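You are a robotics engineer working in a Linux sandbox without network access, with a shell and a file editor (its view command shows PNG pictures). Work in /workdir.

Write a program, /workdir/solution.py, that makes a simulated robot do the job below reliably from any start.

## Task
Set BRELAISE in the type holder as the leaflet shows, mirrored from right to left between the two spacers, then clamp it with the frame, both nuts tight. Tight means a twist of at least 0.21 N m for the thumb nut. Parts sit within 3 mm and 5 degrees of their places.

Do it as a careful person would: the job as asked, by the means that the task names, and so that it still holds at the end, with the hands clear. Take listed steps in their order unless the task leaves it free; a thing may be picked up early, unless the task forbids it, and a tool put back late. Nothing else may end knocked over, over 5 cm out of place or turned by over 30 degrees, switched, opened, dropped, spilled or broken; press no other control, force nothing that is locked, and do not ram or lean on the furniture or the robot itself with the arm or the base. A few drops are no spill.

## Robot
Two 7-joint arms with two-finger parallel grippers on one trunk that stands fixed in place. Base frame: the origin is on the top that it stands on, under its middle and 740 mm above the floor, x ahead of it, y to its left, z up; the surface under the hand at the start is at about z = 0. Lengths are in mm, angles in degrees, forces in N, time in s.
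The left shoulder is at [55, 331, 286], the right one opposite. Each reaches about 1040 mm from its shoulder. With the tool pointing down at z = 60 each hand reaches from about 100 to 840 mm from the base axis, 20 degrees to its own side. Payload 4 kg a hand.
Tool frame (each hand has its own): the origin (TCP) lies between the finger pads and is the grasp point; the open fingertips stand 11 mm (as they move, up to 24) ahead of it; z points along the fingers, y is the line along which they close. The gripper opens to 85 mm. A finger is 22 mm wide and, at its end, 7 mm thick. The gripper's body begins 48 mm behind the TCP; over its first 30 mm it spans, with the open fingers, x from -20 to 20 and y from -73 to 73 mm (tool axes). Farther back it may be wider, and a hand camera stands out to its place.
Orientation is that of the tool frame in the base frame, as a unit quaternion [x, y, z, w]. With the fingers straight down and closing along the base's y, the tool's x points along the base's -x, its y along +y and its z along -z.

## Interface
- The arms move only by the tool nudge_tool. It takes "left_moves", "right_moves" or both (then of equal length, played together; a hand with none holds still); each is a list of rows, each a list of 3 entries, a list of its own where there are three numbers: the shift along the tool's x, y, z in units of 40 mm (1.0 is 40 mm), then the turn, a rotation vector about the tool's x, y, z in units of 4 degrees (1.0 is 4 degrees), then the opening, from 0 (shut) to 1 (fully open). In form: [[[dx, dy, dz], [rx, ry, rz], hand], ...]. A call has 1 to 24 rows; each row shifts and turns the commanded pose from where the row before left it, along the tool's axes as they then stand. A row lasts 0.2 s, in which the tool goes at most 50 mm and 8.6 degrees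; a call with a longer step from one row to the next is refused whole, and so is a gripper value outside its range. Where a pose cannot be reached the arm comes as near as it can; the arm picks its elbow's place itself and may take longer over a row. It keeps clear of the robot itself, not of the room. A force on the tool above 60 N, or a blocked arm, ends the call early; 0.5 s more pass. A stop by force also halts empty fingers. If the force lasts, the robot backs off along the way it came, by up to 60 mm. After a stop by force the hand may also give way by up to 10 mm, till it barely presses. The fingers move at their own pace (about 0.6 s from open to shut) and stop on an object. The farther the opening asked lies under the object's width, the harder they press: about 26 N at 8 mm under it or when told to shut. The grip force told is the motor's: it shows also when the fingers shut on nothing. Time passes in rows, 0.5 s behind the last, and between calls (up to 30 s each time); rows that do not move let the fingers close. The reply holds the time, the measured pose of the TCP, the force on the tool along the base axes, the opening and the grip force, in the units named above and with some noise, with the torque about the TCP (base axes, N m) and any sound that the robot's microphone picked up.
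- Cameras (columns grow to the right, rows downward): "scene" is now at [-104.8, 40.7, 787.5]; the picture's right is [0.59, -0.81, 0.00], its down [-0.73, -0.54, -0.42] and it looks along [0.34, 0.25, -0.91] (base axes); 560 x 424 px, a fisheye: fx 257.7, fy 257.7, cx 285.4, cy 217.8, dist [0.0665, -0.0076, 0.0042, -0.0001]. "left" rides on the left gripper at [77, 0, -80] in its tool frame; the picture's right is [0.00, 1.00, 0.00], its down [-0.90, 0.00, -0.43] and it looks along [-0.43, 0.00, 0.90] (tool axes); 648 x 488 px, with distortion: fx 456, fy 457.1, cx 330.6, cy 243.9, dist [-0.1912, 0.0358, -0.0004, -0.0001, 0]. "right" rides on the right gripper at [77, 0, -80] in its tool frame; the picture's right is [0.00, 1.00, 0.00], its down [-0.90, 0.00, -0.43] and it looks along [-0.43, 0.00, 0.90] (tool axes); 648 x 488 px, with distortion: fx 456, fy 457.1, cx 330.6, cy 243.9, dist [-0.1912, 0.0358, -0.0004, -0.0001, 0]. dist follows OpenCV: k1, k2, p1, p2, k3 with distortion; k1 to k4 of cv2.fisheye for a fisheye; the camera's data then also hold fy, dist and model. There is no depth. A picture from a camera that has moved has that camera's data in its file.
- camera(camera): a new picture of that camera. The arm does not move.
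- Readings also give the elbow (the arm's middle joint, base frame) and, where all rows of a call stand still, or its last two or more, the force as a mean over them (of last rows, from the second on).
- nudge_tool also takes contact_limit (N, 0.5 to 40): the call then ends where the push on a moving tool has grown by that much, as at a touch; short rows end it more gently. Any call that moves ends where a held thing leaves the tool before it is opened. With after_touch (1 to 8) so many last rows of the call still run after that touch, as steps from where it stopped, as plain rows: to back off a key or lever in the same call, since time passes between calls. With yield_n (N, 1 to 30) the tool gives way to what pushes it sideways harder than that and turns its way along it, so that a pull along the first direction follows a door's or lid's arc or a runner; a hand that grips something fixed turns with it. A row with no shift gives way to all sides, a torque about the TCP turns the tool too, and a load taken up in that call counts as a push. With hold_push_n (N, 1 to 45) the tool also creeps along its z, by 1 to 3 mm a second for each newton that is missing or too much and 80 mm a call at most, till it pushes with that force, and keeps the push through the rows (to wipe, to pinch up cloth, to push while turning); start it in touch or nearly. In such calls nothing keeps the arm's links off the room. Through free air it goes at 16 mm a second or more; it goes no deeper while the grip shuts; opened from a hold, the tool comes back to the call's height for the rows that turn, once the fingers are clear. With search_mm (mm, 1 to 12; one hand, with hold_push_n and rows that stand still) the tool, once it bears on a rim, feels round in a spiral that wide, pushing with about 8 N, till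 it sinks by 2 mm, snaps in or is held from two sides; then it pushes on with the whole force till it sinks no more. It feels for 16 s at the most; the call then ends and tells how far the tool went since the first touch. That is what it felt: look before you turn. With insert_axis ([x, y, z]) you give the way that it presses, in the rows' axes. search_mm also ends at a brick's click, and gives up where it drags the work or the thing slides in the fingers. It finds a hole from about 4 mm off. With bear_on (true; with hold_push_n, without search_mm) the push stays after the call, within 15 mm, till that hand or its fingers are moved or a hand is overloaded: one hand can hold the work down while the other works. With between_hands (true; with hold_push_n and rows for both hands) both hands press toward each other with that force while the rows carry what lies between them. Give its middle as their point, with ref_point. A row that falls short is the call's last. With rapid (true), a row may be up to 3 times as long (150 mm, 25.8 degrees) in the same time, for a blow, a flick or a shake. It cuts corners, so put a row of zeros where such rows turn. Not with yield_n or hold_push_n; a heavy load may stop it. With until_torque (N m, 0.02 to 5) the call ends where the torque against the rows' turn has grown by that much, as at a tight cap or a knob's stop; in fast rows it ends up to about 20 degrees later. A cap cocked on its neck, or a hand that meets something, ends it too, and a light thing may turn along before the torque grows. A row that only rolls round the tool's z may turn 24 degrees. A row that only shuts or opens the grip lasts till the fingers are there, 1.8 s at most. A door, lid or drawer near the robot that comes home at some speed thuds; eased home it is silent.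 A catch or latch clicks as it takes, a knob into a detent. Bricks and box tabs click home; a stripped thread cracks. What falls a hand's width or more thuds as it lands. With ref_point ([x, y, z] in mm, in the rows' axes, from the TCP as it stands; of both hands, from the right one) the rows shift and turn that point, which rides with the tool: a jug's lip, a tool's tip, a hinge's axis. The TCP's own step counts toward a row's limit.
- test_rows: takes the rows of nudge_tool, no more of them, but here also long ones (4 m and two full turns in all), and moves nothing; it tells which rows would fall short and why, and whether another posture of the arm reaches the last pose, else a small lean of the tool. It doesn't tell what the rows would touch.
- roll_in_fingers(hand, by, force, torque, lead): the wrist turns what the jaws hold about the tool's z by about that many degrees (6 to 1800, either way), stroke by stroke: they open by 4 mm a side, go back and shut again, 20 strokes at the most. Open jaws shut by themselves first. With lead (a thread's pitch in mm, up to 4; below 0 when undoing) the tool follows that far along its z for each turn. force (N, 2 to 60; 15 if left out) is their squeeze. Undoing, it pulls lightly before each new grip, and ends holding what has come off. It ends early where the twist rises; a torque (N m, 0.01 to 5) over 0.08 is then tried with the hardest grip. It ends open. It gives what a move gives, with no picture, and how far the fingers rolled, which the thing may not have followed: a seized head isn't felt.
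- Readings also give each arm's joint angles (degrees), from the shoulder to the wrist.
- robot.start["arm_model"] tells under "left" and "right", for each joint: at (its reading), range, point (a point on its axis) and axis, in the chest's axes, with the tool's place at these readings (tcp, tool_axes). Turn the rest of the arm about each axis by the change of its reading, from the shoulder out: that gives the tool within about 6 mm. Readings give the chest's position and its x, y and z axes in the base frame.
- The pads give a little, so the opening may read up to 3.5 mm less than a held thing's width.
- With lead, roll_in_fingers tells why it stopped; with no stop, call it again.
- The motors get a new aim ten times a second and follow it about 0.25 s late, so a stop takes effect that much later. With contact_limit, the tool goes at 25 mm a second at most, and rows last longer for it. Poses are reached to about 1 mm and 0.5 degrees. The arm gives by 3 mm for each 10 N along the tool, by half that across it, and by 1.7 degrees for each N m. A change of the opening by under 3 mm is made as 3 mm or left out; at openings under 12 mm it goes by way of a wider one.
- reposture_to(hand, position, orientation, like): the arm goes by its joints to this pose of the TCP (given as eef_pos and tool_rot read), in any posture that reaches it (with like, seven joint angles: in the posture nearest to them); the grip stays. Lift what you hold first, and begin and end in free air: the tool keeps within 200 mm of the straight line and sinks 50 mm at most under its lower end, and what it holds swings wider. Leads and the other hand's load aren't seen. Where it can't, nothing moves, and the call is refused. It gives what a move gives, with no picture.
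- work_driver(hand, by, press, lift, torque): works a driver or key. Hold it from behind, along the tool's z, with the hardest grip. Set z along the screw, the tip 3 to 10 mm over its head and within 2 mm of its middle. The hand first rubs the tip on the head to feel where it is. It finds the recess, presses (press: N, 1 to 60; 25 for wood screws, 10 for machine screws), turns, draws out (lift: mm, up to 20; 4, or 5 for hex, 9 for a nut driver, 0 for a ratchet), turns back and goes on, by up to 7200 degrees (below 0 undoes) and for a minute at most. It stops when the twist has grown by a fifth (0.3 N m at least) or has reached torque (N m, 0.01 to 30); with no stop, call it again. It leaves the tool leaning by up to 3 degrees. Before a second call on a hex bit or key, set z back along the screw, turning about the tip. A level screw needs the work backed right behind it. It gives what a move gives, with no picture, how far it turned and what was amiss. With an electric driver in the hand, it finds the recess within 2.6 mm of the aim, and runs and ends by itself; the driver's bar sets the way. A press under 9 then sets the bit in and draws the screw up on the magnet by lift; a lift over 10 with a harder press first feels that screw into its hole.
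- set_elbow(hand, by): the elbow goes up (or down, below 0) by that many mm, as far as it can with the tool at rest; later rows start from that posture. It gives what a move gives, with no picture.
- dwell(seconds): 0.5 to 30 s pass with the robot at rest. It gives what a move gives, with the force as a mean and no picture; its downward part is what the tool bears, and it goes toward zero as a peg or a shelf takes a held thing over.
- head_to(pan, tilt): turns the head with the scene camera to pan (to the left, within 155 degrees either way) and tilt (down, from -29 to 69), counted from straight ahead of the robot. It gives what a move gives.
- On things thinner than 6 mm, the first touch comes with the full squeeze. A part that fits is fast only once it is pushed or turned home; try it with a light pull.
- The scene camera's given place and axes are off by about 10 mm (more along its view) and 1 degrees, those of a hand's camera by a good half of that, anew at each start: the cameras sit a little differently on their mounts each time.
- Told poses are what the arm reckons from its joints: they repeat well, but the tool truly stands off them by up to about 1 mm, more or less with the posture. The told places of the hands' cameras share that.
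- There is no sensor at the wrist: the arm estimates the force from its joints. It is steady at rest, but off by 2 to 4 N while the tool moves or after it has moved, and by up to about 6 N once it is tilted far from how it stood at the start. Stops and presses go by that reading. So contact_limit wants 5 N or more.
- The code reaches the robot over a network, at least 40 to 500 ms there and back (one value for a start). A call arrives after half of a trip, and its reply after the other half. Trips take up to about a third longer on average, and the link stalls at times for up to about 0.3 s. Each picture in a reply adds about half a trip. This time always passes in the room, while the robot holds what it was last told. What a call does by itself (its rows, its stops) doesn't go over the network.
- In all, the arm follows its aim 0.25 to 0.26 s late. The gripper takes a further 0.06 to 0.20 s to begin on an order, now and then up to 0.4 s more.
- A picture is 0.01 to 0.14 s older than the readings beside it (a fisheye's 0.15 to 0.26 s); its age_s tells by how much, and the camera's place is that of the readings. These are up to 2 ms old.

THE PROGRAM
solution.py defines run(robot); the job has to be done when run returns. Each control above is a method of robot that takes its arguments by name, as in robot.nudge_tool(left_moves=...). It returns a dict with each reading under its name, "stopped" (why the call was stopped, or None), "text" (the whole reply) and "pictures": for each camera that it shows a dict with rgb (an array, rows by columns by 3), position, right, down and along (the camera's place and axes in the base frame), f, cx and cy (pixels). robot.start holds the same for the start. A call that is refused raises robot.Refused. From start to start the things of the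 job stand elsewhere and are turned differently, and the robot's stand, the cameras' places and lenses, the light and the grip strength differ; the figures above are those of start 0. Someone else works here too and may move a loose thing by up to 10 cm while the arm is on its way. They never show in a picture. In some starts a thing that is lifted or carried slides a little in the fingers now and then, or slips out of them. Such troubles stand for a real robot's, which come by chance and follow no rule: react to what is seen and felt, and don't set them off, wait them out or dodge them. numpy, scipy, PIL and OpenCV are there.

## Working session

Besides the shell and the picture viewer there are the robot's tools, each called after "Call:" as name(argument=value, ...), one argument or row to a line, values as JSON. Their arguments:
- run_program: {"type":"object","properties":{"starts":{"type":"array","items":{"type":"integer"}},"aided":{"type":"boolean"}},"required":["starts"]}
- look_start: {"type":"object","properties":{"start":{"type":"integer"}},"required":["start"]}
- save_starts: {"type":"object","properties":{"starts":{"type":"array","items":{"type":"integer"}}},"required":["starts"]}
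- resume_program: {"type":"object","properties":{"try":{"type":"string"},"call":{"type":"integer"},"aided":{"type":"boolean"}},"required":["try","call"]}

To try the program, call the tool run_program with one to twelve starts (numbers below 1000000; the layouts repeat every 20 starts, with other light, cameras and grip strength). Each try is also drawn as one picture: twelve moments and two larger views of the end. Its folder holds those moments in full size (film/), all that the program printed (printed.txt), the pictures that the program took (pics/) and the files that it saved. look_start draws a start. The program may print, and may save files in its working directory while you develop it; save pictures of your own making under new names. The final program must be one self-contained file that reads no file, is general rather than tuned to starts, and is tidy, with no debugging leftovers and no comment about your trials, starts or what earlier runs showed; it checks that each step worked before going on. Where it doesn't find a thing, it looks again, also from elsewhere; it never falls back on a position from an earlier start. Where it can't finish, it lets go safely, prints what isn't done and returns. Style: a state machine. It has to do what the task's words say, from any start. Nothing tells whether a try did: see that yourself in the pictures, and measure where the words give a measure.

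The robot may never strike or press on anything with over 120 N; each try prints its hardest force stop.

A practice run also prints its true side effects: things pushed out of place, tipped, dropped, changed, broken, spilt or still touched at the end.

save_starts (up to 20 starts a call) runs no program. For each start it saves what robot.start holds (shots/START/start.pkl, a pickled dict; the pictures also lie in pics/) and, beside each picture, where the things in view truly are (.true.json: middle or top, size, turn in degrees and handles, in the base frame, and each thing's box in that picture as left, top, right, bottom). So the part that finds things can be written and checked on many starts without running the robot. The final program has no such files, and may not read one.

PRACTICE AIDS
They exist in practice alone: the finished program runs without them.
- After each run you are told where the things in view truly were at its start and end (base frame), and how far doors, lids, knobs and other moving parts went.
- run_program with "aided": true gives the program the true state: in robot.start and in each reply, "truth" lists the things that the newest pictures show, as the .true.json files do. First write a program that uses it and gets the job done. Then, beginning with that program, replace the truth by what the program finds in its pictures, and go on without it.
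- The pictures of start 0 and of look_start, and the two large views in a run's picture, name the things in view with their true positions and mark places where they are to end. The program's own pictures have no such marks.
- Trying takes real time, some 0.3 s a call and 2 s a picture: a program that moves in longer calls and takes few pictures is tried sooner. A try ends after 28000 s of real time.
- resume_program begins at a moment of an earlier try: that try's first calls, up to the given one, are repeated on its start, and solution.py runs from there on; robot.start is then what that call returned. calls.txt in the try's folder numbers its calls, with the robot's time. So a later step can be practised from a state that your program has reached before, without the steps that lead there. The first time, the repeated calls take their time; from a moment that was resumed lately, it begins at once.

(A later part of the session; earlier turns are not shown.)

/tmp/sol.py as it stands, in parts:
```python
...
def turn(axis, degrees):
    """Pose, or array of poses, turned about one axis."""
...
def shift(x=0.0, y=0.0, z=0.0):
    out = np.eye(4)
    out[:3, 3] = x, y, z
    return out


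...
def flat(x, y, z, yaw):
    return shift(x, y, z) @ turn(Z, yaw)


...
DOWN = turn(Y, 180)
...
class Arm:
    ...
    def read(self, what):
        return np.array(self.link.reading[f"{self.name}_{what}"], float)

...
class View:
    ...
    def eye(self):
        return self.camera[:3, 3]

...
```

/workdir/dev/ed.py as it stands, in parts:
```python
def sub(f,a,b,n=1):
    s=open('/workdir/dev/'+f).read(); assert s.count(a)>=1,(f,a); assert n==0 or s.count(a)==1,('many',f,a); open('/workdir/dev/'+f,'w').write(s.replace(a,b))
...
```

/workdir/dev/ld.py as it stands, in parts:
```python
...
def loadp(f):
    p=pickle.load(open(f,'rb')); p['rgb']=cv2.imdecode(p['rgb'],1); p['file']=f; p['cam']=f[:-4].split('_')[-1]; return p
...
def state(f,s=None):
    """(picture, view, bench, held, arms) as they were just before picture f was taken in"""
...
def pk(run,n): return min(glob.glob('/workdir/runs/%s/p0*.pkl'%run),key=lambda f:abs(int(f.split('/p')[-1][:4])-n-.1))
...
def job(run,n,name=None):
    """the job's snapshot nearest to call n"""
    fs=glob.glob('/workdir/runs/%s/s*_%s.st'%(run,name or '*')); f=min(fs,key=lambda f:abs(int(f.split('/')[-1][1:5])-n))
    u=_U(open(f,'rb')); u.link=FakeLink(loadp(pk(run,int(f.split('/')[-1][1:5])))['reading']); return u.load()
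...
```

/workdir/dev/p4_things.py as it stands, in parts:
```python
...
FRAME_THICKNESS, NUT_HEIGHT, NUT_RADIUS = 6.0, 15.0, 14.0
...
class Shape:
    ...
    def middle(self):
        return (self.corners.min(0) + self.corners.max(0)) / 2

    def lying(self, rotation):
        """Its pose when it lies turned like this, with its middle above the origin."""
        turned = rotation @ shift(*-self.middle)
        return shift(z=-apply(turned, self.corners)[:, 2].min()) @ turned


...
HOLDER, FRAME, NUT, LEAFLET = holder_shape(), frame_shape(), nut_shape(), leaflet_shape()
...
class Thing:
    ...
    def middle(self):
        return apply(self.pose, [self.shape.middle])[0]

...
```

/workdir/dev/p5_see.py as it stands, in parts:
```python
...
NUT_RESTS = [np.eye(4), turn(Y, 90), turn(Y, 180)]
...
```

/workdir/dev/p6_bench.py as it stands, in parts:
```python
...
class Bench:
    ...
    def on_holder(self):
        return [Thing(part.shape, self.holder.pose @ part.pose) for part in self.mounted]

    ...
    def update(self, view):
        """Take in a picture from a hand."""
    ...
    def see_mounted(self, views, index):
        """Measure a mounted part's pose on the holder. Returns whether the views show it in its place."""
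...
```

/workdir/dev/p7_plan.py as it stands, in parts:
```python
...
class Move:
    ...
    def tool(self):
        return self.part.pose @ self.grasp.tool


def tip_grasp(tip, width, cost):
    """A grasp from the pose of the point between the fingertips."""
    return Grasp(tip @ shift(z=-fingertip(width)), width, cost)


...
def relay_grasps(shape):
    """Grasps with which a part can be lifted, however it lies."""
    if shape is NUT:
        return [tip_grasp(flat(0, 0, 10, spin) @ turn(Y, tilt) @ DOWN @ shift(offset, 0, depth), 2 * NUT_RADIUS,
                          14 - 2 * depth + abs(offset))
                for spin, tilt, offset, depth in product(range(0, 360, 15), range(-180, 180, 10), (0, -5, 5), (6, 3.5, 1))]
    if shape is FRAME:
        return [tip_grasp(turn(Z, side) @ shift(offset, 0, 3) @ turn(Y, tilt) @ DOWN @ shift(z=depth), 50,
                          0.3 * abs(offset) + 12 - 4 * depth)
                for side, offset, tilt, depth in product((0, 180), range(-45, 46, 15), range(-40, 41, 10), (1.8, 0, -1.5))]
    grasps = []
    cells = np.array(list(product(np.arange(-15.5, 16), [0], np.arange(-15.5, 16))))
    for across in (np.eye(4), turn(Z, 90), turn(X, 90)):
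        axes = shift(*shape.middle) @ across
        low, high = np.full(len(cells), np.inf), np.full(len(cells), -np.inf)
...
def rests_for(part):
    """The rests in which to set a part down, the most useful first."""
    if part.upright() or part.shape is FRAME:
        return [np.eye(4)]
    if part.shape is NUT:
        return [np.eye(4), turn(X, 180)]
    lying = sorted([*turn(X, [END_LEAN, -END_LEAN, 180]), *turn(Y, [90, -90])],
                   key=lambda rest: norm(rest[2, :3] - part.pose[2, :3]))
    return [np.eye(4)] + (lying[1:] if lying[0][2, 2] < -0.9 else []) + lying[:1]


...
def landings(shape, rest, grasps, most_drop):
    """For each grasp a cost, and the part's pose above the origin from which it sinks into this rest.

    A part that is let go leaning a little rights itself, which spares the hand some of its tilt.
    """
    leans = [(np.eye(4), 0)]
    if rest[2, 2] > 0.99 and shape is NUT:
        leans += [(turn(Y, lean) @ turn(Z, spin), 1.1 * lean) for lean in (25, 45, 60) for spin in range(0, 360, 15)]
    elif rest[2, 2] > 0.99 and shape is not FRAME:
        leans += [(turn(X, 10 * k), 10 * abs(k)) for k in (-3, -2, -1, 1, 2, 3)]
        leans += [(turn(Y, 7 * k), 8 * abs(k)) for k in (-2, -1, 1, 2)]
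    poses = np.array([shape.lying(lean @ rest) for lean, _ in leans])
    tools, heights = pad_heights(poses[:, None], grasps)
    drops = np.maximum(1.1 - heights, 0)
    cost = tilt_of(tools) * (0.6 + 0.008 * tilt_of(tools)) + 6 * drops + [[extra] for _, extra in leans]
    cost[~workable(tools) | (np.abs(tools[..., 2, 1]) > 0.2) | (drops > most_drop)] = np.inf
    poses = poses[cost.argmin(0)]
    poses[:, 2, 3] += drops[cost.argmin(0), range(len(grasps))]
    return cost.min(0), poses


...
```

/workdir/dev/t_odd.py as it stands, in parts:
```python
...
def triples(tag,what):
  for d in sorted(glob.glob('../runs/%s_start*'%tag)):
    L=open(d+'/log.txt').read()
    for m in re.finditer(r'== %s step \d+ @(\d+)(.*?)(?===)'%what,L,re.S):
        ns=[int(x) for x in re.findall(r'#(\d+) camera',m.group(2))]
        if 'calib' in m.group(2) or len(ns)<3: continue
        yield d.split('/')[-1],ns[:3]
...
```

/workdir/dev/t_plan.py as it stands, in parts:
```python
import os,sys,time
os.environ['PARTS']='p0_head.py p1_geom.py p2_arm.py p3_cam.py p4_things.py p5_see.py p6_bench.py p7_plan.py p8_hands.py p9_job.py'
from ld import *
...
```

```bash
cd /workdir/dev; cat p6_bench.py
```

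```text
# ---------------------------------------------------------------------------------------------
# What is known of the table
# ---------------------------------------------------------------------------------------------

TRAY_COLOURS = {TYPE_TRAY: ("blue", 7), CLAMP_TRAY: ("blue", 10), CLOTH_TRAY: ("pink", 30)}
SCENE_DOUBT = 35.0


class Bench:
    """The large things, the loose parts, and the parts already mounted on the holder."""

    def __init__(self, table, large):
        self.table = table
        self.large = {thing.shape: Thing(thing.shape, thing.pose, SCENE_DOUBT) for thing in large}
        self.rough = {thing.shape: thing.pose for thing in large}
        self.loose = []
        self.hints = []     # points where something showed that could not be told
        self.mounted = []   # with their poses on the holder
        self.row_proved = False
        self.cells = np.array([(x, y, 12.0) for x, y in product(range(-150, 720, 30), range(-900, 901, 30))
                               if self.on_table((x, y), 10)])
        self.unseen = np.ones(len(self.cells), bool)

    @property
    def holder(self):
        return self.large[HOLDER]

    def on_holder(self):
        return [Thing(part.shape, self.holder.pose @ part.pose) for part in self.mounted]

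    def things(self, but=(), mounted=True):
        return [thing for thing in [*self.large.values(), *self.loose, *self.on_holder() * mounted] if thing not in but]

    def in_the_way(self):
        """The loose parts that lie on top of the holder or in its channel, the leftmost first."""
        space = Boxes([(self.holder.pose @ shift(z=40), (248, 52, 40))])
        found = [part for part in self.loose if space.distance(apply(part.pose, part.shape.edges[:, :3])).min() < 0]
        return sorted(found, key=lambda part: (inv(self.holder.pose) @ part.pose)[0, 3])

    def beside(self, part):
        """The other loose parts that lie close to this one."""
        near = Boxes(part.boxes())
        return [other for other in self.loose
                if other is not part and near.distance(apply(other.pose, other.shape.edges[:, :3])).min() < 14]

    def doubtful_beside(self, parts):
        """The trays that only the head has seen and that may stand close to one of these parts."""
        corners = np.vstack([part.corners() for part in parts])
        return [tray for tray in self.large.values() if tray.shape in TRAY_COLOURS and tray.doubt > 6
                and Boxes(tray.boxes(tray.doubt)).distance(corners).min() < 30]

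    def unmount(self, missing):
        """Forget the missing ones of the mounted parts, and count those that came after them as loose again."""
        first = min(missing)
        self.loose += [part for step, part in enumerate(self.on_holder()) if step > first and step not in missing]
        del self.mounted[first:]
        self.row_proved &= first > len(ROW)

    def boxes(self, but=(), extra=()):
        """The things as obstacles, each grown by its doubt."""
        return Boxes([box for thing in [*self.things(but), *extra] for box in thing.boxes(thing.doubt)])

    def screens(self, but=(), mounted=True):
        """The things as they hide one another."""
        return Boxes([box for thing in self.things(but, mounted) for box in thing.boxes()] or [slab(1, 1, -2, -1)])

    def on_table(self, point, margin=0.0):
        return cv2.pointPolygonTest(self.table, (float(point[0]), float(point[1])), True) > margin

    def floor_at(self, point):
        """The height of what a part would stand on at a point."""
        floors = [(HOLDER, CHANNEL_LENGTH, CHANNEL_WIDTH, CHANNEL_FLOOR), (HOLDER, 244, 46, HOLDER_TOP),
                  (HOLDER, 250, 78, 8), (TYPE_TRAY, 200, 190, TRAY_FLOOR), (CLAMP_TRAY, 270, 150, TRAY_FLOOR)]
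        if len(self.mounted) > len(ROW):
            floors[:2] = [(HOLDER, CHANNEL_LENGTH, HEAD, CHANNEL_FLOOR + RELIEF),
                          (HOLDER, 244, 50, HOLDER_TOP + FRAME_THICKNESS)]
        for shape, length, width, height in floors:
            if shape in self.large:
                x, y, _ = np.abs(apply(inv(self.large[shape].pose), [point])[0])
                if x < length / 2 and y < width / 2:
                    return height
        return 0.0

    def spots(self, room, near, but=()):
        """Well spaced points of bare table with this much room, those near the given points first."""
        points = np.array([(x, y, 20.0) for x, y in product(range(220, 600, 20), range(-500, 600, 20))
                           if self.on_table((x, y), 90)])
        points = points[self.boxes(but).distance(points, room + 1) > room]
        chosen = []
        for point in points[np.argsort(cdist(points[:, :2], np.array(near)[:, :2]).sum(1))]:
            if all(norm(point - other) > 55 for other in chosen):
                chosen.append(point)
        return chosen

    def next_hint(self, near):
        """A point to study, once the table has been seen well beyond it; else None."""
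        nearest = min(norm(self.cells[self.unseen] - near, axis=1), default=np.inf)
        self.hints.sort(key=lambda hint: -norm(hint - near))
        return self.hints.pop() if self.hints and norm(self.hints[-1] - near) + 120 < nearest else None

    def next_unseen(self, near):
        """The middle of the unseen patch of table that is nearest to a point, or None."""
        cells = self.cells[self.unseen]
        if not len(cells):
            return None
        nearest = cells[norm(cells - near, axis=1).argmin()]
        self.unseen &= norm(self.cells - nearest, axis=1) > 45
        return cells[norm(cells - nearest, axis=1) < 110].mean(0)

    def mistrust(self, parts):
        """Have these parts studied anew before anything is done with them."""
        for part in parts:
            part.guessed = True

    def forget_seen(self):
        self.unseen[:] = True
        self.hints = []

    def again(self, part):
        """The same part as the newest picture shows it, if it is still in its place."""
        seen = self.overlaps(part, self.loose)
        if seen and seen.shape is part.shape:
            poses = seen.pose @ turn(Z, range(0, 360, part.shape.period))
            seen.pose = poses[norm(poses[:, :3, :3] - part.pose[:3, :3], axis=(1, 2)).argmin()]
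            distance, angle = gap(seen.pose, part.pose)
            if distance < 8 and angle < 12:
                return seen
        return None

    def update(self, view):
        """Take in a picture from a hand."""
        if LEAFLET in self.large:
            view.hide(apply(self.large[LEAFLET].pose, LEAFLET.edges[:, :3]), 8)
        self.see_holder(view)
        for shape in TRAY_COLOURS:
            if shape in self.large:
                self.see_tray(view, self.large[shape])
        self.adjust_rough()
        self.see_loose(view)
        shown = view.shows(view.project(self.cells[:, None] + ring(0, 0, 28, 8)[:, :3])).all(1)
        self.unseen &= ~(shown & (norm(self.cells - view.eye, axis=1) < FAR_SIGHT - 50))

    def see_tray(self, view, tray):
        colour, height = TRAY_COLOURS[tray.shape]
        if in_view(view, tray) < 0.2 or norm(tray.middle() - view.eye) > 550:
            return
        others = self.screens([tray])
        plain = view
        if colour == "blue":
            plain = view.only(colour)
            plain.hide(apply(self.holder.pose, corners_of(HOLDER.boxes[:2])))

        def fitted(thing, reach, prior):
            seen, fit = refine(plain, silhouette(view, thing) if colour == "blue" else thing, reach, prior, others)
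            return Thing(tray.shape, level(seen.pose)), fit

        if tray.doubt < 6:
            seen, fit = fitted(tray, 2.5, on_level(0.3, 0.2, 0.1, 0.02))
            if fit.matched > 0.3 or fit.shown < 30:
                tray.pose = seen.pose if fit.matched > 0.5 else tray.pose
                return
        score, rough = fit_region(view, tray.shape, colour, height, tray.middle(), 70)
        options = []
        for side in (0, 90) if score > 0.3 else ():
            where = search(plain, tray.shape, turned(rough, side + np.arange(-8, 9)), 20, 2, others=others)[1]
            seen, fit = fitted(Thing(tray.shape, where), 5, on_level(4, 2, 0.1, 0.02))
            options.append((fit.matched * (in_view(view, seen) > 0.55), seen))
        matched, seen = max(options, key=first_of, default=(0, None))
        if matched > 0.45:
            tray.pose, tray.doubt = seen.pose, 1.0

    def assembly(self):
        """The holder together with its letters and frame, which still show when little else of it does."""
        marks = [placed(part.pose, part.shape.edges[part.shape.edges[:, 2] > (FACE if part.shape in ROW else 0)])
                 for part in self.mounted if part.shape is not NUT]
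        boxes = [box for part in self.mounted for box in part.boxes()]
        return replace(HOLDER, boxes=HOLDER.boxes + boxes, edges=np.vstack([HOLDER.edges, *marks]))

    def see_holder(self, view):
        """Fit the holder where it was, or else find it anew."""
        holder = self.holder
        shape = self.assembly() if self.row_proved else HOLDER
        others = self.screens([holder], mounted=not self.row_proved)
        share = in_view(view, Thing(shape, holder.pose), others) * (norm(holder.middle() - view.eye) < FAR_SIGHT)
        if not holder.doubt:
            if share < 0.15:
                return
            for reach in (0, 4):
                where = search(view, shape, turned(holder, np.linspace(-0.3, 0.3, 1 + reach) * reach), reach, 0.7,
                               others=others)[1]
                seen, fit = refine(view, Thing(shape, where), 1.5, on_level(1.5, 0.6, 0.4), others)
                if fit.matched > 0.5:
                    if fit.spread[:2].max() < 0.3:
                        holder.pose = level(seen.pose)
                    return
        score, seen = find_holder(view, view.hidden == 0)
        if score > 0.15:
            seen, fit = refine(view, Thing(shape, seen.pose), 2.0, on_level(2, 1))
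            if fit.matched > 0.5 and in_view(view, seen) > 0.6:
                holder.pose, holder.doubt = level(seen.pose), 0.0
                return
        if share > 0.4:
            holder.doubt = max(holder.doubt, 12.0)

    def adjust_rough(self):
        """Shift what only the head has seen by the head's error at the nearest thing a hand has seen."""
        known = [shape for shape in self.rough if self.large[shape].doubt < 6]
        for shape in self.rough.keys() - {HOLDER, *known} if known else ():
            near = min(known, key=lambda other: apart(self.rough[other], self.rough[shape]))
            error = self.large[near].pose[:2, 3] - self.rough[near][:2, 3]
            if norm(error) < 1.5 * SCENE_DOUBT:
                self.large[shape].pose, self.large[shape].doubt = shift(*error) @ self.rough[shape], 12.0

    def see_loose(self, view):
        """Find the loose parts in view, and forget those that are gone."""
        holder = view.cover(np.vstack([corners_of(self.holder.boxes()[1:2]), *(part.corners() for part in self.on_holder()),
                                       apply(self.holder.pose, outline(244, 46, HOLDER_TOP + RELIEF, 40, 0)[:, :3])]))
        found = [thing for thing in read_letters(view, self.floor_at)
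                 if self.free_standing(thing) and not view.at(holder, view.project(apply(thing.pose, [(0, 0, RELIEF)])[0]))]
        found += self.find_frame(view)
        for thing in self.loose:
            if thing.shape is not FRAME and not self.overlaps(thing, found):
                found += self.follow(view, thing)
        unseen = [thing for thing in self.loose
                  if not self.overlaps(thing, found) and not self.plainly_shows(view, thing)]
        solid = found + unseen + self.on_holder() + [self.holder]
        known = np.zeros_like(view.hidden)
        for thing in solid + [self.large[shape] for shape in self.large if shape is CLOTH_TRAY]:
            for box in thing.boxes(1 + thing.doubt / 2):
                view.cover(corners_of([box]), 1, known)
        screens = Boxes([box for thing in solid for box in thing.boxes()])
        for patch in odd_patches(view, known)[:8]:
            middle = view.ground(patch, 14).mean(0)
            if self.on_table(middle) and norm(middle - view.eye) < FAR_SIGHT:
                thing = guess(view, patch, self.floor_at, screens)
                if thing and not self.overlaps(thing, found + unseen) and self.free_standing(thing):
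                    found.append(thing)
                elif part_like(view, patch) and all(norm(hint - middle) > 20 for hint in self.hints):
                    self.hints.append(middle)
        for thing in found:
            thing.doubt = norm(thing.middle() - view.eye) / 400
        self.loose = found + unseen
        self.hints = [hint for hint in self.hints if all(norm(hint - thing.middle()) > 18 for thing in self.loose)]

    def study(self, views, point):
        """Tell from several views what lies at a point."""
        self.loose = [thing for thing in self.loose if not thing.guessed or norm((thing.middle() - point)[:2]) > 18]
        self.hints = [hint for hint in self.hints if norm((hint - point)[:2]) > 18]
        around = point + ring(0, 0, 7, 12)[:, :3]
        brass = np.mean([view.at(view.colours["brass"], view.project(around)) for view in views])
        floors = sorted({self.floor_at(near) for near in around})
        self.add(views, UNREAD if brass > 0.3 else [SPACER, NUT], [(*point[:2], floor) for floor in floors], 16)

    def search_holder(self, views, shape):
        """Look in several views for a part that has fallen on the holder."""
        places = {(x, 0, self.floor_at(apply(self.holder.pose, [(x, y, 0)])[0]))
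                  for x, y in product(range(-108, 109, 36), (0, 20))}
        self.add(views, [shape], apply(self.holder.pose, sorted(places)), 24)

    def add(self, views, shapes, places, spread):
        known = [thing for thing in self.loose if not thing.guessed] + self.on_holder()
        for view, thing in product(views, known):
            for box in thing.boxes():
                view.hide(corners_of([box]), 1)
        others = Boxes([box for thing in [self.holder, *known] for box in thing.boxes()])
        thing = identify(views, shapes, places, spread, others)
        if thing and not self.overlaps(thing, known):
            self.loose = [other for other in self.loose if not self.overlaps(thing, [other])] + [thing]

    def stray_brass(self, views):
        """A point on the holder where all the views show brass that belongs to no known part, or None."""
        points = apply(self.holder.pose, list(product(range(-124, 125, 4), range(-24, 25, 4), [28, 37])))
        densities = []
        for view in views:
            scale, known = view.scale(self.holder.middle()), np.zeros_like(view.hidden)
            for part in self.on_holder() + self.loose:
                view.cover(part.corners(), 2 * scale, known)
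            brass = np.float32(view.colours["brass"] & (known == 0))
            densities.append(view.at(cv2.GaussianBlur(brass, (0, 0), 8 * scale), view.project(points)))
        density = np.mean(densities, 0) + np.min(densities, 0)
        return points[density.argmax()] if density.max() > 0.55 else None

    def plainly_shows(self, view, thing):
        margin = apply(shift(*thing.middle()), ring(0, 8, 24, 16)[:, :3])
        return (norm(thing.middle() - view.eye) < FAR_SIGHT - 50 and view.shows(view.project(margin)).all()
                and in_view(view, thing, self.screens([thing])) > 0.7)

    def free_standing(self, thing):
        return self.on_table(thing.middle()) and not self.overlaps(thing, self.on_holder())

    @staticmethod
    def overlaps(thing, others):
        """The one among others that stands in the same place, or None."""
        return next((other for other in others if (other.shape is FRAME) == (thing.shape is FRAME)
                     and norm(other.middle() - thing.middle()) < 11 + 200 * (thing.shape is FRAME)), None)

    def follow(self, view, thing):
        """A known part, refitted, if it still shows where it was."""
        others = self.screens([thing])
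        if in_view(view, thing, others) < 0.6 or norm(thing.middle() - view.eye) > FAR_SIGHT:
            return []
        where = search(view, thing.shape, turned(thing, (-3, 0, 3)), 3, 1, others=others)[1]
        seen, fit = refine(view, replace(thing, pose=where), 1.2, on_level(1.5, 4, 0.02, 0.02), others)
        if thing.shape.name in LETTERS and thing.upright():
            return [seen] if legibility(view, seen) > 0.8 else []
        if thing.guessed:
            return [seen] if fit.matched > 0.55 and enclosed(view, seen, others) else []
        return [seen if fit.matched > 0.5 else thing] if fit.matched > 0.35 else []

    def see_mounted(self, views, index):
        """Measure a mounted part's pose on the holder. Returns whether the views show it in its place."""
        parts, axes = self.on_holder(), self.holder.pose
        shape = parts.pop(index).shape
        place = place_of(index).pose
        others = Boxes([box for other in [self.holder, *parts] for box in other.boxes()])
        if shape is NUT:
            where = search(views, shape, [axes @ shift(z=6) @ place], 8, 0.5, np.eye(3)[2:], others)[1]
            prior, limits = [0.3, 0.3, 2, 0.1, 0.1, 0.1], [2, 2, 7.5, 2, 2, 2]
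            place = shift(z=5) @ place
        elif shape is FRAME:
            where, prior, limits = axes @ place, [1, 1, 2, 1, 1, 0.5], [2, 2, 1.8, 3, 0.8, 1]
        else:
            where = search(views, shape, [axes @ place], 3.5, 0.5, axes[None, :3, X], others)[1]
            prior, limits = [1, 0.4, 0.1, 0.1, 0.1, 1], [2.7, 1.5, 1, 2, 2, 4]
        seen, fit = refine(views, Thing(shape, where), 2 if shape is FRAME else 0.8, prior, others, axes)
        if shape.name in LETTERS:
            there = max(legibility(view, refine(view, seen, 0.8, on_level(0.5, 1))[0]) for view in views) > 0.75
        else:
            there = fit.matched > 0.5 and fit.shown > 25
        if there and (np.abs(untwist(inv(axes @ place) @ seen.pose)) < limits).all():
            self.mounted[index] = Thing(shape, inv(axes) @ seen.pose)
            return True
        return False

    def find_frame(self, view):
        mask = morph(view.colours["red"], cv2.MORPH_OPEN, 3)
        if mask.sum() < 1500 * (view.focal[0] / view.eye[2]) ** 2 or any(part.shape is FRAME for part in self.mounted):
            return []
        middle = np.median(view.ground(np.argwhere(mask)[::7, ::-1], 20), 0)
        options = []
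        lies = [(FRAME_REST if self.floor_at(middle) == TRAY_FLOOR else 0, 0.05, 0.03), (12, 8, 4), (32, 8, 4)]
        for bottom, *freedom in lies if self.on_table(middle) else ():
            _, frame = fit_region(view, FRAME, "red", bottom + FRAME_THICKNESS, middle, 110)
            if frame:
                frame.pose = search(view, FRAME, shift(z=bottom) @ turned(frame, np.arange(-2, 2.1, 0.5)), 8, 1.3)[1]
                frame = refine(view, frame, 2.5, on_level(3, 2, *freedom))[0]
                frame, fit = refine(view, slide_frame(view, frame, 70), 2.5, on_level(3, 2, *freedom))
                ends = refine(view, Thing(FRAME_ENDS, frame.pose), 0.5, on_level(0.1, 0.05))[1]
                options.append((fit.matched * (ends.matched > 0.45 and ends.shown > 15), frame))
                if options[-1][0] > 0.7:
                    break
        matched, frame = max(options, key=first_of, default=(0, None))
        return [frame] if matched > 0.6 and in_view(view, frame) > 0.55 else []


def level(where):
    """The same place, standing level on the table."""
    return flat(*where[:2, 3], 0, yaw_of(where))
```

```bash
cd /workdir/dev; cat ed.py; python - <<'E'
from ed import *
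sub('p7_plan.py','''        return [tip_grasp(flat(0, 0, 10, spin) @ turn(Y, tilt) @ DOWN @ shift(offset, 0, depth), 2 * NUT_RADIUS,
                          14 - 2 * depth + abs(offset))
                for spin, tilt, offset, depth in product(range(0, 360, 15), range(-180, 180, 10), (0, -5, 5), (6, 3.5, 1))]
''','''        return [tip_grasp(flat(0, 0, 10, spin) @ turn(Y, tilt) @ DOWN @ shift(offset, 0, depth), 2 * NUT_RADIUS,
                          24 - 4 * depth + abs(offset))
                for spin, tilt, offset, depth in product(range(0, 360, 15), range(-180, 180, 10), (0, -5, 5), (6, 4, 2))]
''')
sub('p7_plan.py','''        return [np.eye(4), turn(X, 180)]
''','''        return NUT_RESTS
''')
sub('p7_plan.py','''    leans = [(np.eye(4), 0)]
    if rest[2, 2] > 0.99 and shape is NUT:
        leans += [(turn(Y, lean) @ turn(Z, spin), 1.1 * lean) for lean in (25, 45, 60) for spin in range(0, 360, 15)]
    elif rest[2, 2] > 0.99 and shape is not FRAME:
        leans += [(turn(X, 10 * k), 10 * abs(k)) for k in (-3, -2, -1, 1, 2, 3)]
        leans += [(turn(Y, 7 * k), 8 * abs(k)) for k in (-2, -1, 1, 2)]
    poses = np.array([shape.lying(lean @ rest) for lean, _ in leans])
''','''    leans = [(rest, 0)]
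    if shape is NUT:
        leans = [(turn(Y, lean) @ rest @ turn(Z, spin), 1.1 * lean)
                 for lean in ((0, 12, 24) if rest[2, 2] > 0.99 else (0,)) for spin in range(0, 360, 15)]
    elif rest[2, 2] > 0.99 and shape is not FRAME:
        leans += [(turn(X, 10 * k), 10 * abs(k)) for k in (-3, -2, -1, 1, 2, 3)]
        leans += [(turn(Y, 7 * k), 8 * abs(k)) for k in (-2, -1, 1, 2)]
    poses = np.array([shape.lying(lean) for lean, _ in leans])
''')
E
time python t_plan.py 0 24 -v nut
```

```text
def sub(f,a,b,n=1):
    s=open('/workdir/dev/'+f).read(); assert s.count(a)>=1,(f,a); assert n==0 or s.count(a)==1,('many',f,a); open('/workdir/dev/'+f,'w').write(s.replace(a,b))
def cut(f,a,b,new=''):
    """replace from the start of a up to (not including) b"""
    s=open('/workdir/dev/'+f).read(); i=s.index(a); j=s.index(b,i+1) if b else len(s); open('/workdir/dev/'+f,'w').write(s[:i]+new+s[j:])
0 5_start3 392 side nut nut0[391 -14 14]t90 y19 True r w28 a5 o13 t33>36 lean24 z1.0 ->0 c201 1s | M t0 c0 0s
1 8_start18 377 down nut nut0[309 -29 8]t180 y-170 True l w28 a21 o13 t40>50 lean90 z0.0 ->90 c216 1s | l w28 a0 o13 t30>36 lean24 z-0.0 ->0 c184 0s | M t0 c6 0s
2 8_start14 451 up nut nut0[374 -206 8]t0 y-123 True M t0 c4 0s
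3 8_start18 377 down nut nut0[311 -44 8]t180 y-122 True l w28 a21 o13 t40>50 lean90 z0.0 ->90 c216 0s | l w28 a0 o13 t30>36 lean24 z-0.0 ->0 c184 0s | M t0 c6 0s
4 8_start19 374 down nut nut0[390 13 8]t180 y169 True r w28 a21 o13 t40>50 lean90 z0.0 ->90 c216 0s | r w28 a0 o13 t30>36 lean24 z-0.0 ->0 c184 0s | M t0 c0 0s
5 5_start13 373 up nut nut0[251 -162 12]t0 y147 True M t0 c16 0s
6 8_start16 461 side nut nut0[300 -418 18]t90 y17 True r w28 a0 o13 t20>46 lean24 z-0.0 ->0 c186 0s | M t0 c4 0s
7 8_start19 374 down nut nut0[365 32 8]t180 y-178 True r w28 a21 o13 t40>50 lean90 z0.0 ->90 c216 0s | r w28 a0 o13 t30>36 lean24 z-0.0 ->0 c184 0s | M t0 c0 0s
8 8_start18 377 side nut nut0[267 -74 14]t90 y87 True l w28 a0 o13 t40>26 lean24 z-0.0 ->0 c187 0s | M t0 c6 0s
9 8_start18 377 up nut nut0[289 -28 8]t0 y-30 True M t0 c6 0s
10 8_start12 383 up nut nut0[248 -104 12]t0 y-62 True M t0 c12 0s
11 6_start13 277 down nut nut0[274 -278 12]t180 y44 True l w28 a21 o13 t30>60 lean90 z0.1 ->90 c212 1s | l w28 a0 o13 t30>36 lean24 z-0.0 ->0 c184 0s | M t0 c1 0s
12 8_start19 374 side nut nut0[339 42 14]t90 y-93 True r w28 a0 o13 t30>36 lean24 z-0.0 ->0 c184 0s | M t0 c0 0s
13 5_start3 446 up nut nut0[438 10 8]t0 y175 True M t0 c0 0s
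14 6_start13 303 up nut nut0[389 18 8]t0 y-129 True M t0 c1 0s
15 8_start12 497 side nut nut0[244 113 45]t90 y-103 True l w28 a0 o13 t18>56 lean24 z-0.0 ->0 c209 0s | M t0 c1 0s
16 5_start13 348 side nut nut0[251 -194 18]t90 y-15 True l w28 a0 o13 t30>36 lean24 z-0.0 ->0 c184 0s | M t0 c1 0s
17 8_start16 461 side nut nut0[299 -359 18]t90 y-143 True r w28 a8 o13 t18>56 lean24 z-0.0 ->0 c212 0s | M t0 c4 0s
18 8_start19 308 down nut nut0[262 -85 8]t180 y85 True l w28 a21 o13 t40>50 lean90 z0.0 ->90 c216 1s | l w28 a0 o13 t30>36 lean24 z-0.0 ->0 c184 0s | M t0 c1 0s
19 8_start8 434 up nut nut0[252 -285 12]t0 y154 True M t0 c1 0s
20 5_start3 347 side nut nut0[247 -215 18]t90 y-130 True l w28 a0 o13 t10>56 lean24 z-0.0 ->0 c192 0s | M t0 c1 0s
21 8_start12 497 down nut nut0[368 51 8]t180 y173 True l w28 a21 o13 t40>50 lean90 z0.0 ->90 c216 1s | l w28 a0 o13 t30>36 lean24 z-0.0 ->0 c184 0s | M t0 c1 0s
22 8_start19 308 down nut nut0[262 -156 12]t180 y33 True l w28 a21 o13 t30>60 lean90 z0.1 ->90 c212 1s | l w28 a0 o13 t30>36 lean24 z-0.0 ->0 c184 0s | M t0 c1 0s
23 8_start12 430 side nut nut0[233 -184 18]t90 y-92 True l w28 a0 o13 t20>46 lean24 z-0.0 ->0 c186 0s | M t0 c1 0s
ok 24 of 24 [0 7 9 8]
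real	0m16.773s
user	0m14.962s
sys	0m1.152s
```

```bash
cd /workdir/dev; cat t_id.py; cat lg.sh; grep -n "== \|!!" ../runs/018_start14/log.txt | sed -n '/step 11/,$p' | head -70
```

```text
from t_odd import *
import ld,time,sys
from multiprocessing import Pool
_idf=ld.identify
def one(a):
    run,ns=a; j=job(run,ns[0]-2,'study'); pt=j.suspect
    S=[state(pk(run,n)) for n in ns]; vs=[s[1] for s in S]; b=S[-1][2]; b.hints=[]; b.see_holder(vs[-1])
    b.loose=[t for t in b.loose if not(t.shape.name in LETTERS and t.pose[2,3]<15 and abs((inv(b.holder.pose)@t.pose)[1,3])<25 and abs((inv(b.holder.pose)@t.pose)[0,3])<120)]
    rec=[]
    def idf(*a):
        t=time.time(); r=_idf(*a); rec.extend([r,time.time()-t]); return None
    ld.identify=idf; b.study(vs,pt); r=rec[0]
    T=[q for s in S for q in s[0]['truth'] if any(w in q['name'] for w in('block','spacer','nut')) and norm((pt-q['centre'])[:2])<22 and all(norm(m.middle()-q['centre'])>4 for m in b.on_holder()+[t for t in b.loose if not t.guessed])][:1]
    good=bool(T) and bool(r) and norm(r.middle()-T[0]['centre'])<2.8 and (abs(np.degrees(np.arccos(r.pose[2,2].clip(-1,1)))-T[0]['tilt'])<7)
    return run[2:],ns[0],T and (T[0]['name'][5:9],T[0]['centre'],T[0]['tilt']),r and desc(r),good or (not T and not r),round(rec[1])
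if __name__=='__main__':
    cv2.setNumThreads(1)
    R=Pool(2).map(one,list(triples(sys.argv[1],'STUDY')),1); pickle.dump(R,open('/tmp/id.pkl','wb'))
    print(len(R),'good',sum(r[4] for r in R),'time',sum(r[5] for r in R))
    for r in R:
        if not r[4]: print(r)
#!/bin/bash
# lg.sh RUN FROM TO  -> compact log between call numbers
awk -v a=$2 -v b=$3 '{ if (match($0,/#[0-9]+/)) n=substr($0,RSTART+1,RLENGTH-1)+0; if (n>=a && n<=b) print }' /workdir/runs/$1/log.txt | sed -E 's/^ *[0-9]+ //; s/ J \[[^]]*\]//; s/  +/ /g' | grep -v '^#[0-9]* camera' | cut -c1-${4:-190}
594:1094 == CHECK step 11 @325
598:1100 == CHOOSE step 11 @326
599:1100 == STUDY step 11 @326
613:1145 == CHOOSE step 11 @335
614:1145 == STUDY step 11 @335
629:1186 == CHOOSE step 11 @345
631:1187 == APPROACH step 11 @345
636:1201 == GRASP step 11 @348
641:1210 == SET_DOWN step 11 @352
652:1247 == CHOOSE step 11 @360
654:1247 == APPROACH step 11 @360
663:1275 == GRASP step 11 @367
668:1283 !! Trouble the left hand was stopped: stopped in row 5 (left hand): the held thing left the tool; the commanded pose is now the measured one
669:1283 == RECOVER step 11 @371
674:1297 == CHOOSE step 11 @374
675:1297 == INSPECT step 11 @374
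687:1337 == CHOOSE step 11 @380
688:1337 == STUDY step 11 @380
701:1379 == CHOOSE step 11 @388
703:1379 == APPROACH step 11 @388
707:1388 == GRASP step 11 @390
712:1394 == START_NUT step 11 @394
713:1394 !! INJECT drop
716:1399 !! Trouble the left hand was stopped: injected drop
717:1399 == RECOVER step 11 @396
722:1408 == CHOOSE step 11 @399
723:1408 == INSPECT step 11 @399
736:1447 == CHOOSE step 11 @406
737:1447 == STUDY step 11 @406
750:1482 == CHOOSE step 11 @414
752:1482 == APPROACH step 11 @414
756:1490 == GRASP step 11 @416
761:1497 == START_NUT step 11 @420
762:1497 !! INJECT drop
765:1504 !! Trouble the left hand was stopped: injected drop
766:1504 == RECOVER step 11 @422
771:1510 == CHOOSE step 11 @425
772:1510 == INSPECT step 11 @425
786:1543 == CHOOSE step 11 @433
788:1543 == APPROACH step 11 @433
792:1550 == CHOOSE step 11 @435
794:1551 == APPROACH step 11 @435
798:1555 == GRASP step 11 @437
803:1562 == SET_DOWN step 11 @441
813:1587 == CHOOSE step 11 @448
815:1587 == APPROACH step 11 @448
820:1596 == GRASP step 11 @451
825:1603 == START_NUT step 11 @455
842:1720 == CHECK step 12 @467
846:1725 == CHOOSE step 12 @468
847:1725 == TIGHTEN step 12 @468
857:1847 == CHOOSE step 12 @475
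858:1847 == TIGHTEN step 12 @475
868:1991 == CHOOSE step 12 @482
869:1991 == TIGHTEN step 12 @482
880:2088 == CHOOSE step 12 @490
881:2088 == TIGHTEN step 12 @490
891:2130 == CHOOSE step 12 @497
892:2130 == SEARCH step 12 @497
896:2134 == CHOOSE step 12 @499
897:2134 == SEARCH step 12 @499
905:2152 == CHOOSE step 12 @505
906:2152 == SEARCH step 12 @505
910:2157 == CHOOSE step 12 @507
911:2157 == SEARCH step 12 @507
915:2163 == CHOOSE step 12 @509
916:2163 == SEARCH step 12 @509
917:2163 == CHOOSE step 12 @509
918:2163 == SEARCH step 12 @509
923:2171 == CHOOSE step 12 @512
```

```bash
cd /workdir/dev; cat t_odd.py | head -30; cat > t_nut.py <<'E'
from t_id import *
def isnut(a):
    run,ns=a; j=job(run,ns[0]-2,'study'); pt=j.suspect
    return any('nut' in q['name'] and norm((pt-q['centre'])[:2])<22 for n in ns for q in loadp(pk(run,n))['truth'])
if __name__=='__main__':
    cv2.setNumThreads(1)
    L=[a for a in triples(sys.argv[1],'STUDY') if isnut(a)]
    for r in Pool(2).map(one,L,1): print(r)
E
time python t_nut.py 018
```

```text
from ld import *
import re
def triples(tag,what):
  for d in sorted(glob.glob('../runs/%s_start*'%tag)):
    L=open(d+'/log.txt').read()
    for m in re.finditer(r'== %s step \d+ @(\d+)(.*?)(?===)'%what,L,re.S):
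        ns=[int(x) for x in re.findall(r'#(\d+) camera',m.group(2))]
        if 'calib' in m.group(2) or len(ns)<3: continue
        yield d.split('/')[-1],ns[:3]
def views(run,ns):
    S=[state(pk(run,n)) for n in ns]; H=[]
    for p,v,b,h,A in S: b.see_holder(v); H.append(b.holder.pose)
    b=S[-1][2]
    for s,h in zip(S,H): s[1].camera=b.holder.pose@inv(h)@s[1].camera
    return S,b,[s[1] for s in S]
if __name__=='__main__':
  out=[]
  for run,ns in triples('017','INSPECT'):
    S,b,vs=views(run,ns); pt,d=b.odd_spot(vs)
    T=[(q,apply(inv(b.holder.pose),[q['centre']])[0]) for s in S for q in s[0]['truth'] if any(w in q['name'] for w in('block','spacer','nut','frame'))]
    T=[(q,c) for q,c in T if abs(c[0])<125 and abs(c[1])<30 and all(norm(m.middle()-q['centre'])>2.5 for m in b.on_holder())]
    out.append((d,'%s@%d %.3f%s'%(run[9:],ns[0],d,' %s t%d miss %.0f'%(T[0][0]['name'][5:9],T[0][0]['tilt'],norm((pt-T[0][0]['centre'])[:2])) if T else '')))
  print(' | '.join(o for _,o in sorted(out)))
('8_start12', 340, (' nut', [263.0, -97.0, 12.0], 0), 'nut0[263 -97 12]t0 y0', np.True_, 1)
('8_start12', 348, (' nut', [263.0, -177.0, 12.0], 0), 'nut0[263 -177 12]t0 y0', np.True_, 1)
('8_start12', 375, (' nut', [263.0, -97.0, 12.0], 0), 'nut0[263 -98 12]t0 y0', np.True_, 1)
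('8_start12', 467, (' nut', [270.0, -140.0, 18.0], 90), 'nut0[270 -140 18]t90 y30', np.True_, 1)
('8_start14', 330, (' nut', [263.0, -397.0, 12.0], 0), 'nut0[263 -397 12]t0 y0', np.True_, 1)
('8_start14', 339, (' nut', [263.0, -477.0, 12.0], 0), 'nut0[263 -477 12]t0 y0', np.True_, 1)
('8_start14', 383, (' nut', [382.0, -216.0, 8.0], 0), 'nut0[382 -217 8]t0 y0', np.True_, 1)
('8_start14', 408, (' nut', [342.0, -256.0, 8.0], 0), 'nut0[342 -256 8]t0 y0', np.True_, 1)
('8_start14', 579, (' nut', [381.0, -121.0, 8.0], 180), 'nut0[381 -120 7]t180 y-180', np.True_, 1)
('8_start14', 605, (' nut', [380.0, -100.0, 8.0], 180), 'nut0[380 -100 6]t180 y-180', np.True_, 1)
('8_start14', 614, (' nut', [380.0, -100.0, 8.0], 180), 'nut0[381 -100 7]t180 y-180', np.True_, 1)
('8_start14', 621, (' nut', [380.0, -100.0, 8.0], 180), 'nut0[381 -100 7]t180 y-180', np.True_, 1)
('8_start16', 318, (' nut', [319.0, -403.0, 12.0], 0), 'nut0[319 -403 12]t0 y0', np.True_, 1)
('8_start16', 327, (' nut', [313.0, -477.0, 12.0], 0), 'nut0[313 -477 12]t0 y0', np.True_, 1)
('8_start16', 359, (' nut', [401.0, -145.0, 8.0], 0), 'nut0[401 -145 8]t0 y0', np.True_, 1)
('8_start16', 386, (' nut', [402.0, -142.0, 8.0], 0), 'nut0[402 -142 8]t0 y0', np.True_, 1)
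('8_start16', 411, (' nut', [402.0, -142.0, 8.0], 0), 'nut0[402 -142 8]t0 y0', np.True_, 1)
('8_start18', 330, (' nut', [263.0, -427.0, 12.0], 0), 'nut0[263 -427 12]t0 y0', np.True_, 1)
('8_start18', 339, (' nut', [253.0, -305.0, 12.0], 0), 'nut0[253 -305 12]t0 y0', np.True_, 1)
('8_start18', 463, (' nut', [320.0, -26.0, 8.0], 0), 'nut0[320 -26 8]t0 y0', np.True_, 1)
('8_start19', 291, (' nut', [263.0, -277.0, 12.0], 0), 'nut0[263 -278 12]t0 y0', np.True_, 1)
('8_start19', 298, (' nut', [270.0, -162.0, 12.0], 0), 'nut0[271 -162 12]t0 y0', np.True_, 1)
('8_start19', 392, (' nut', [328.0, 74.0, 8.0], 0), 'nut0[329 74 8]t0 y0', np.True_, 1)
('8_start3', 415, (' nut', [263.0, -197.0, 12.0], 0), 'nut0[263 -197 12]t0 y0', np.True_, 1)
('8_start3', 423, (' nut', [263.0, -277.0, 12.0], 0), 'nut0[263 -277 12]t0 y0', np.True_, 1)
('8_start3', 442, (' nut', [263.0, -278.0, 12.0], 0), 'nut0[263 -278 12]t0 y0', np.True_, 1)
('8_start4', 362, (' nut', [263.0, -427.0, 12.0], 0), 'nut0[263 -427 12]t0 y0', np.True_, 1)
('8_start4', 371, (' nut', [263.0, -347.0, 12.0], 0), 'nut0[263 -347 12]t0 y0', np.True_, 1)
('8_start4', 404, (' nut', [259.0, -344.0, 12.0], 0), 'nut0[259 -344 12]t0 y-0', np.True_, 2)
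('8_start4', 495, (' nut', [297.0, -90.0, 8.0], 180), 'nut0[297 -90 7]t180 y-180', np.True_, 1)
('8_start4', 523, (' nut', [298.0, -89.0, 8.0], 180), 'nut0[298 -90 7]t180 y-180', np.True_, 1)
('8_start4', 533, (' nut', [298.0, -89.0, 8.0], 180), 'nut0[297 -90 7]t180 y-180', np.True_, 1)
('8_start8', 414, (' nut', [263.0, -297.0, 12.0], 0), 'nut0[263 -297 12]t0 y0', np.True_, 1)
('8_start8', 421, (' nut', [263.0, -377.0, 12.0], 0), 'nut0[263 -376 12]t0 y0', np.True_, 2)
real	0m32.118s
user	0m54.008s
sys	0m3.188s
```

```bash
cd /workdir/dev; cat > t_nut2.py <<'E'
from ld import *
import re,sys
from multiprocessing import Pool
def cases(tag):
  for d in sorted(glob.glob('../runs/%s_start*'%tag)):
    L=open(d+'/log.txt').read()
    for m in re.finditer(r'== (CHECK|TIGHTEN) step (1[23]) @(\d+)(.*?)(?===)',L,re.S):
        ns=[int(x) for x in re.findall(r'#(\d+) camera',m.group(4))]
        if ns and 'calib' not in m.group(4): yield d.split('/')[-1],m.group(1),ns[0],re.findall(r'mounted nut (.*)',m.group(4))
def one(a):
    run,what,n,old=a
    p,v,b,held,A=state(pk(run,n)); b.update(v)
    idx=min(range(11,len(b.mounted)),key=lambda i:norm(b.on_holder()[i].middle()-v.tool[:3,3]))
    r=b.see_mounted([v],idx); m=b.on_holder()[idx]
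    T=[q for q in p['truth'] if 'nut' in q['name'] and norm((m.middle()-q['centre'])[:2])<8]
    return '%s %s%d %s z%.1f true%s'%(run[9:],what[0],n,r,m.middle()[2],[(q['centre'][2],q.get('tilt')) for q in T])
if __name__=='__main__':
    cv2.setNumThreads(1)
    print(' | '.join(Pool(2).map(one,list(cases(sys.argv[1])),1)))
E
time python t_nut2.py 018
```

```text
12 C397 True z43.4 true[(44.0, 0)] | 12 T400 True z43.5 true[(44.0, 0)] | 12 T408 True z40.6 true[(42.0, 0)] | 12 T417 True z38.6 true[(40.0, 0)] | 12 C510 True z44.3 true[(45.0, 0)] | 12 T513 True z44.7 true[(45.0, 0)] | 12 T521 True z41.6 true[(42.0, 0)] | 12 T529 True z38.2 true[(40.0, 0)] | 12 T539 True z38.2 true[(39.0, 0)] | 12 T546 True z38.3 true[(39.0, 0)] | 12 T556 True z38.6 true[(39.0, 0)] | 12 T566 True z38.2 true[(39.0, 0)] | 12 T576 True z38.5 true[(39.0, 0)] | 12 T590 True z38.5 true[(40.0, 0)] | 14 C468 True z44.4 true[] | 14 T470 True z43.8 true[] | 14 T477 True z41.1 true[] | 14 T485 True z38.6 true[] | 14 T492 True z38.6 true[] | 14 C644 False z38.9 true[(40.0, 180)] | 16 C434 True z44.0 true[(44.0, 0)] | 16 T436 True z43.6 true[(44.0, 0)] | 16 T444 True z40.5 true[(42.0, 0)] | 16 T451 True z38.4 true[(40.0, 0)] | 18 C392 True z43.7 true[(44.0, 0)] | 18 T398 True z43.4 true[(44.0, 0)] | 18 T406 True z40.4 true[(42.0, 0)] | 18 T416 True z38.5 true[(40.0, 0)] | 18 C487 True z44.1 true[(44.0, 0)] | 18 T489 True z43.4 true[(44.0, 0)] | 18 T497 True z40.6 true[(42.0, 0)] | 18 T507 True z38.4 true[(40.0, 0)] | 18 T514 True z38.5 true[(39.0, 0)] | 18 T525 True z38.4 true[(40.0, 0)] | 19 C324 True z43.3 true[(44.0, 0)] | 19 T330 True z43.4 true[(44.0, 0)] | 19 T338 True z40.3 true[(42.0, 0)] | 19 T348 True z38.4 true[(40.0, 0)] | 19 C415 True z43.0 true[(45.0, 0)] | 19 T418 True z43.4 true[(45.0, 0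)] | 19 T427 True z40.7 true[(42.0, 0)] | 19 T435 True z38.2 true[(40.0, 0)] | 19 T442 True z38.0 true[(39.0, 0)] | 19 T449 True z38.5 true[(40.0, 0)] | 3 C465 True z44.1 true[(45.0, 0)] | 3 T468 True z44.3 true[(45.0, 0)] | 3 T478 True z41.0 true[(42.0, 0)] | 3 T486 True z39.1 true[(40.0, 0)] | 3 C528 True z44.0 true[(44.0, 0)] | 3 T531 True z42.9 true[(44.0, 0)] | 3 T540 True z40.5 true[(42.0, 0)] | 3 T548 True z38.1 true[(40.0, 0)] | 3 T555 True z38.1 true[(39.0, 0)] | 3 T562 True z38.6 true[(39.0, 0)] | 4 C428 True z43.7 true[(44.0, 0)] | 4 T430 True z43.7 true[(44.0, 0)] | 4 T437 True z41.2 true[(42.0, 0)] | 4 T445 True z38.3 true[(40.0, 0)] | 4 T452 True z38.6 true[(40.0, 0)] | 8 C449 True z43.7 true[(45.0, 0)] | 8 T452 True z43.2 true[(45.0, 0)] | 8 T460 True z40.5 true[(42.0, 0)] | 8 T468 True z37.6 true[(40.0, 0)] | 8 T475 True z37.6 true[(40.0, 0)] | 8 C513 True z44.2 true[(44.0, 0)] | 8 T516 True z43.7 true[(44.0, 0)] | 8 T524 True z40.5 true[(42.0, 0)] | 8 T534 True z38.6 true[(40.0, 0)] | 8 T541 True z38.6 true[(40.0, 0)] | 8 T548 True z38.7 true[(40.0, 0)]
real	1m35.167s
user	3m2.219s
sys	0m3.069s
```

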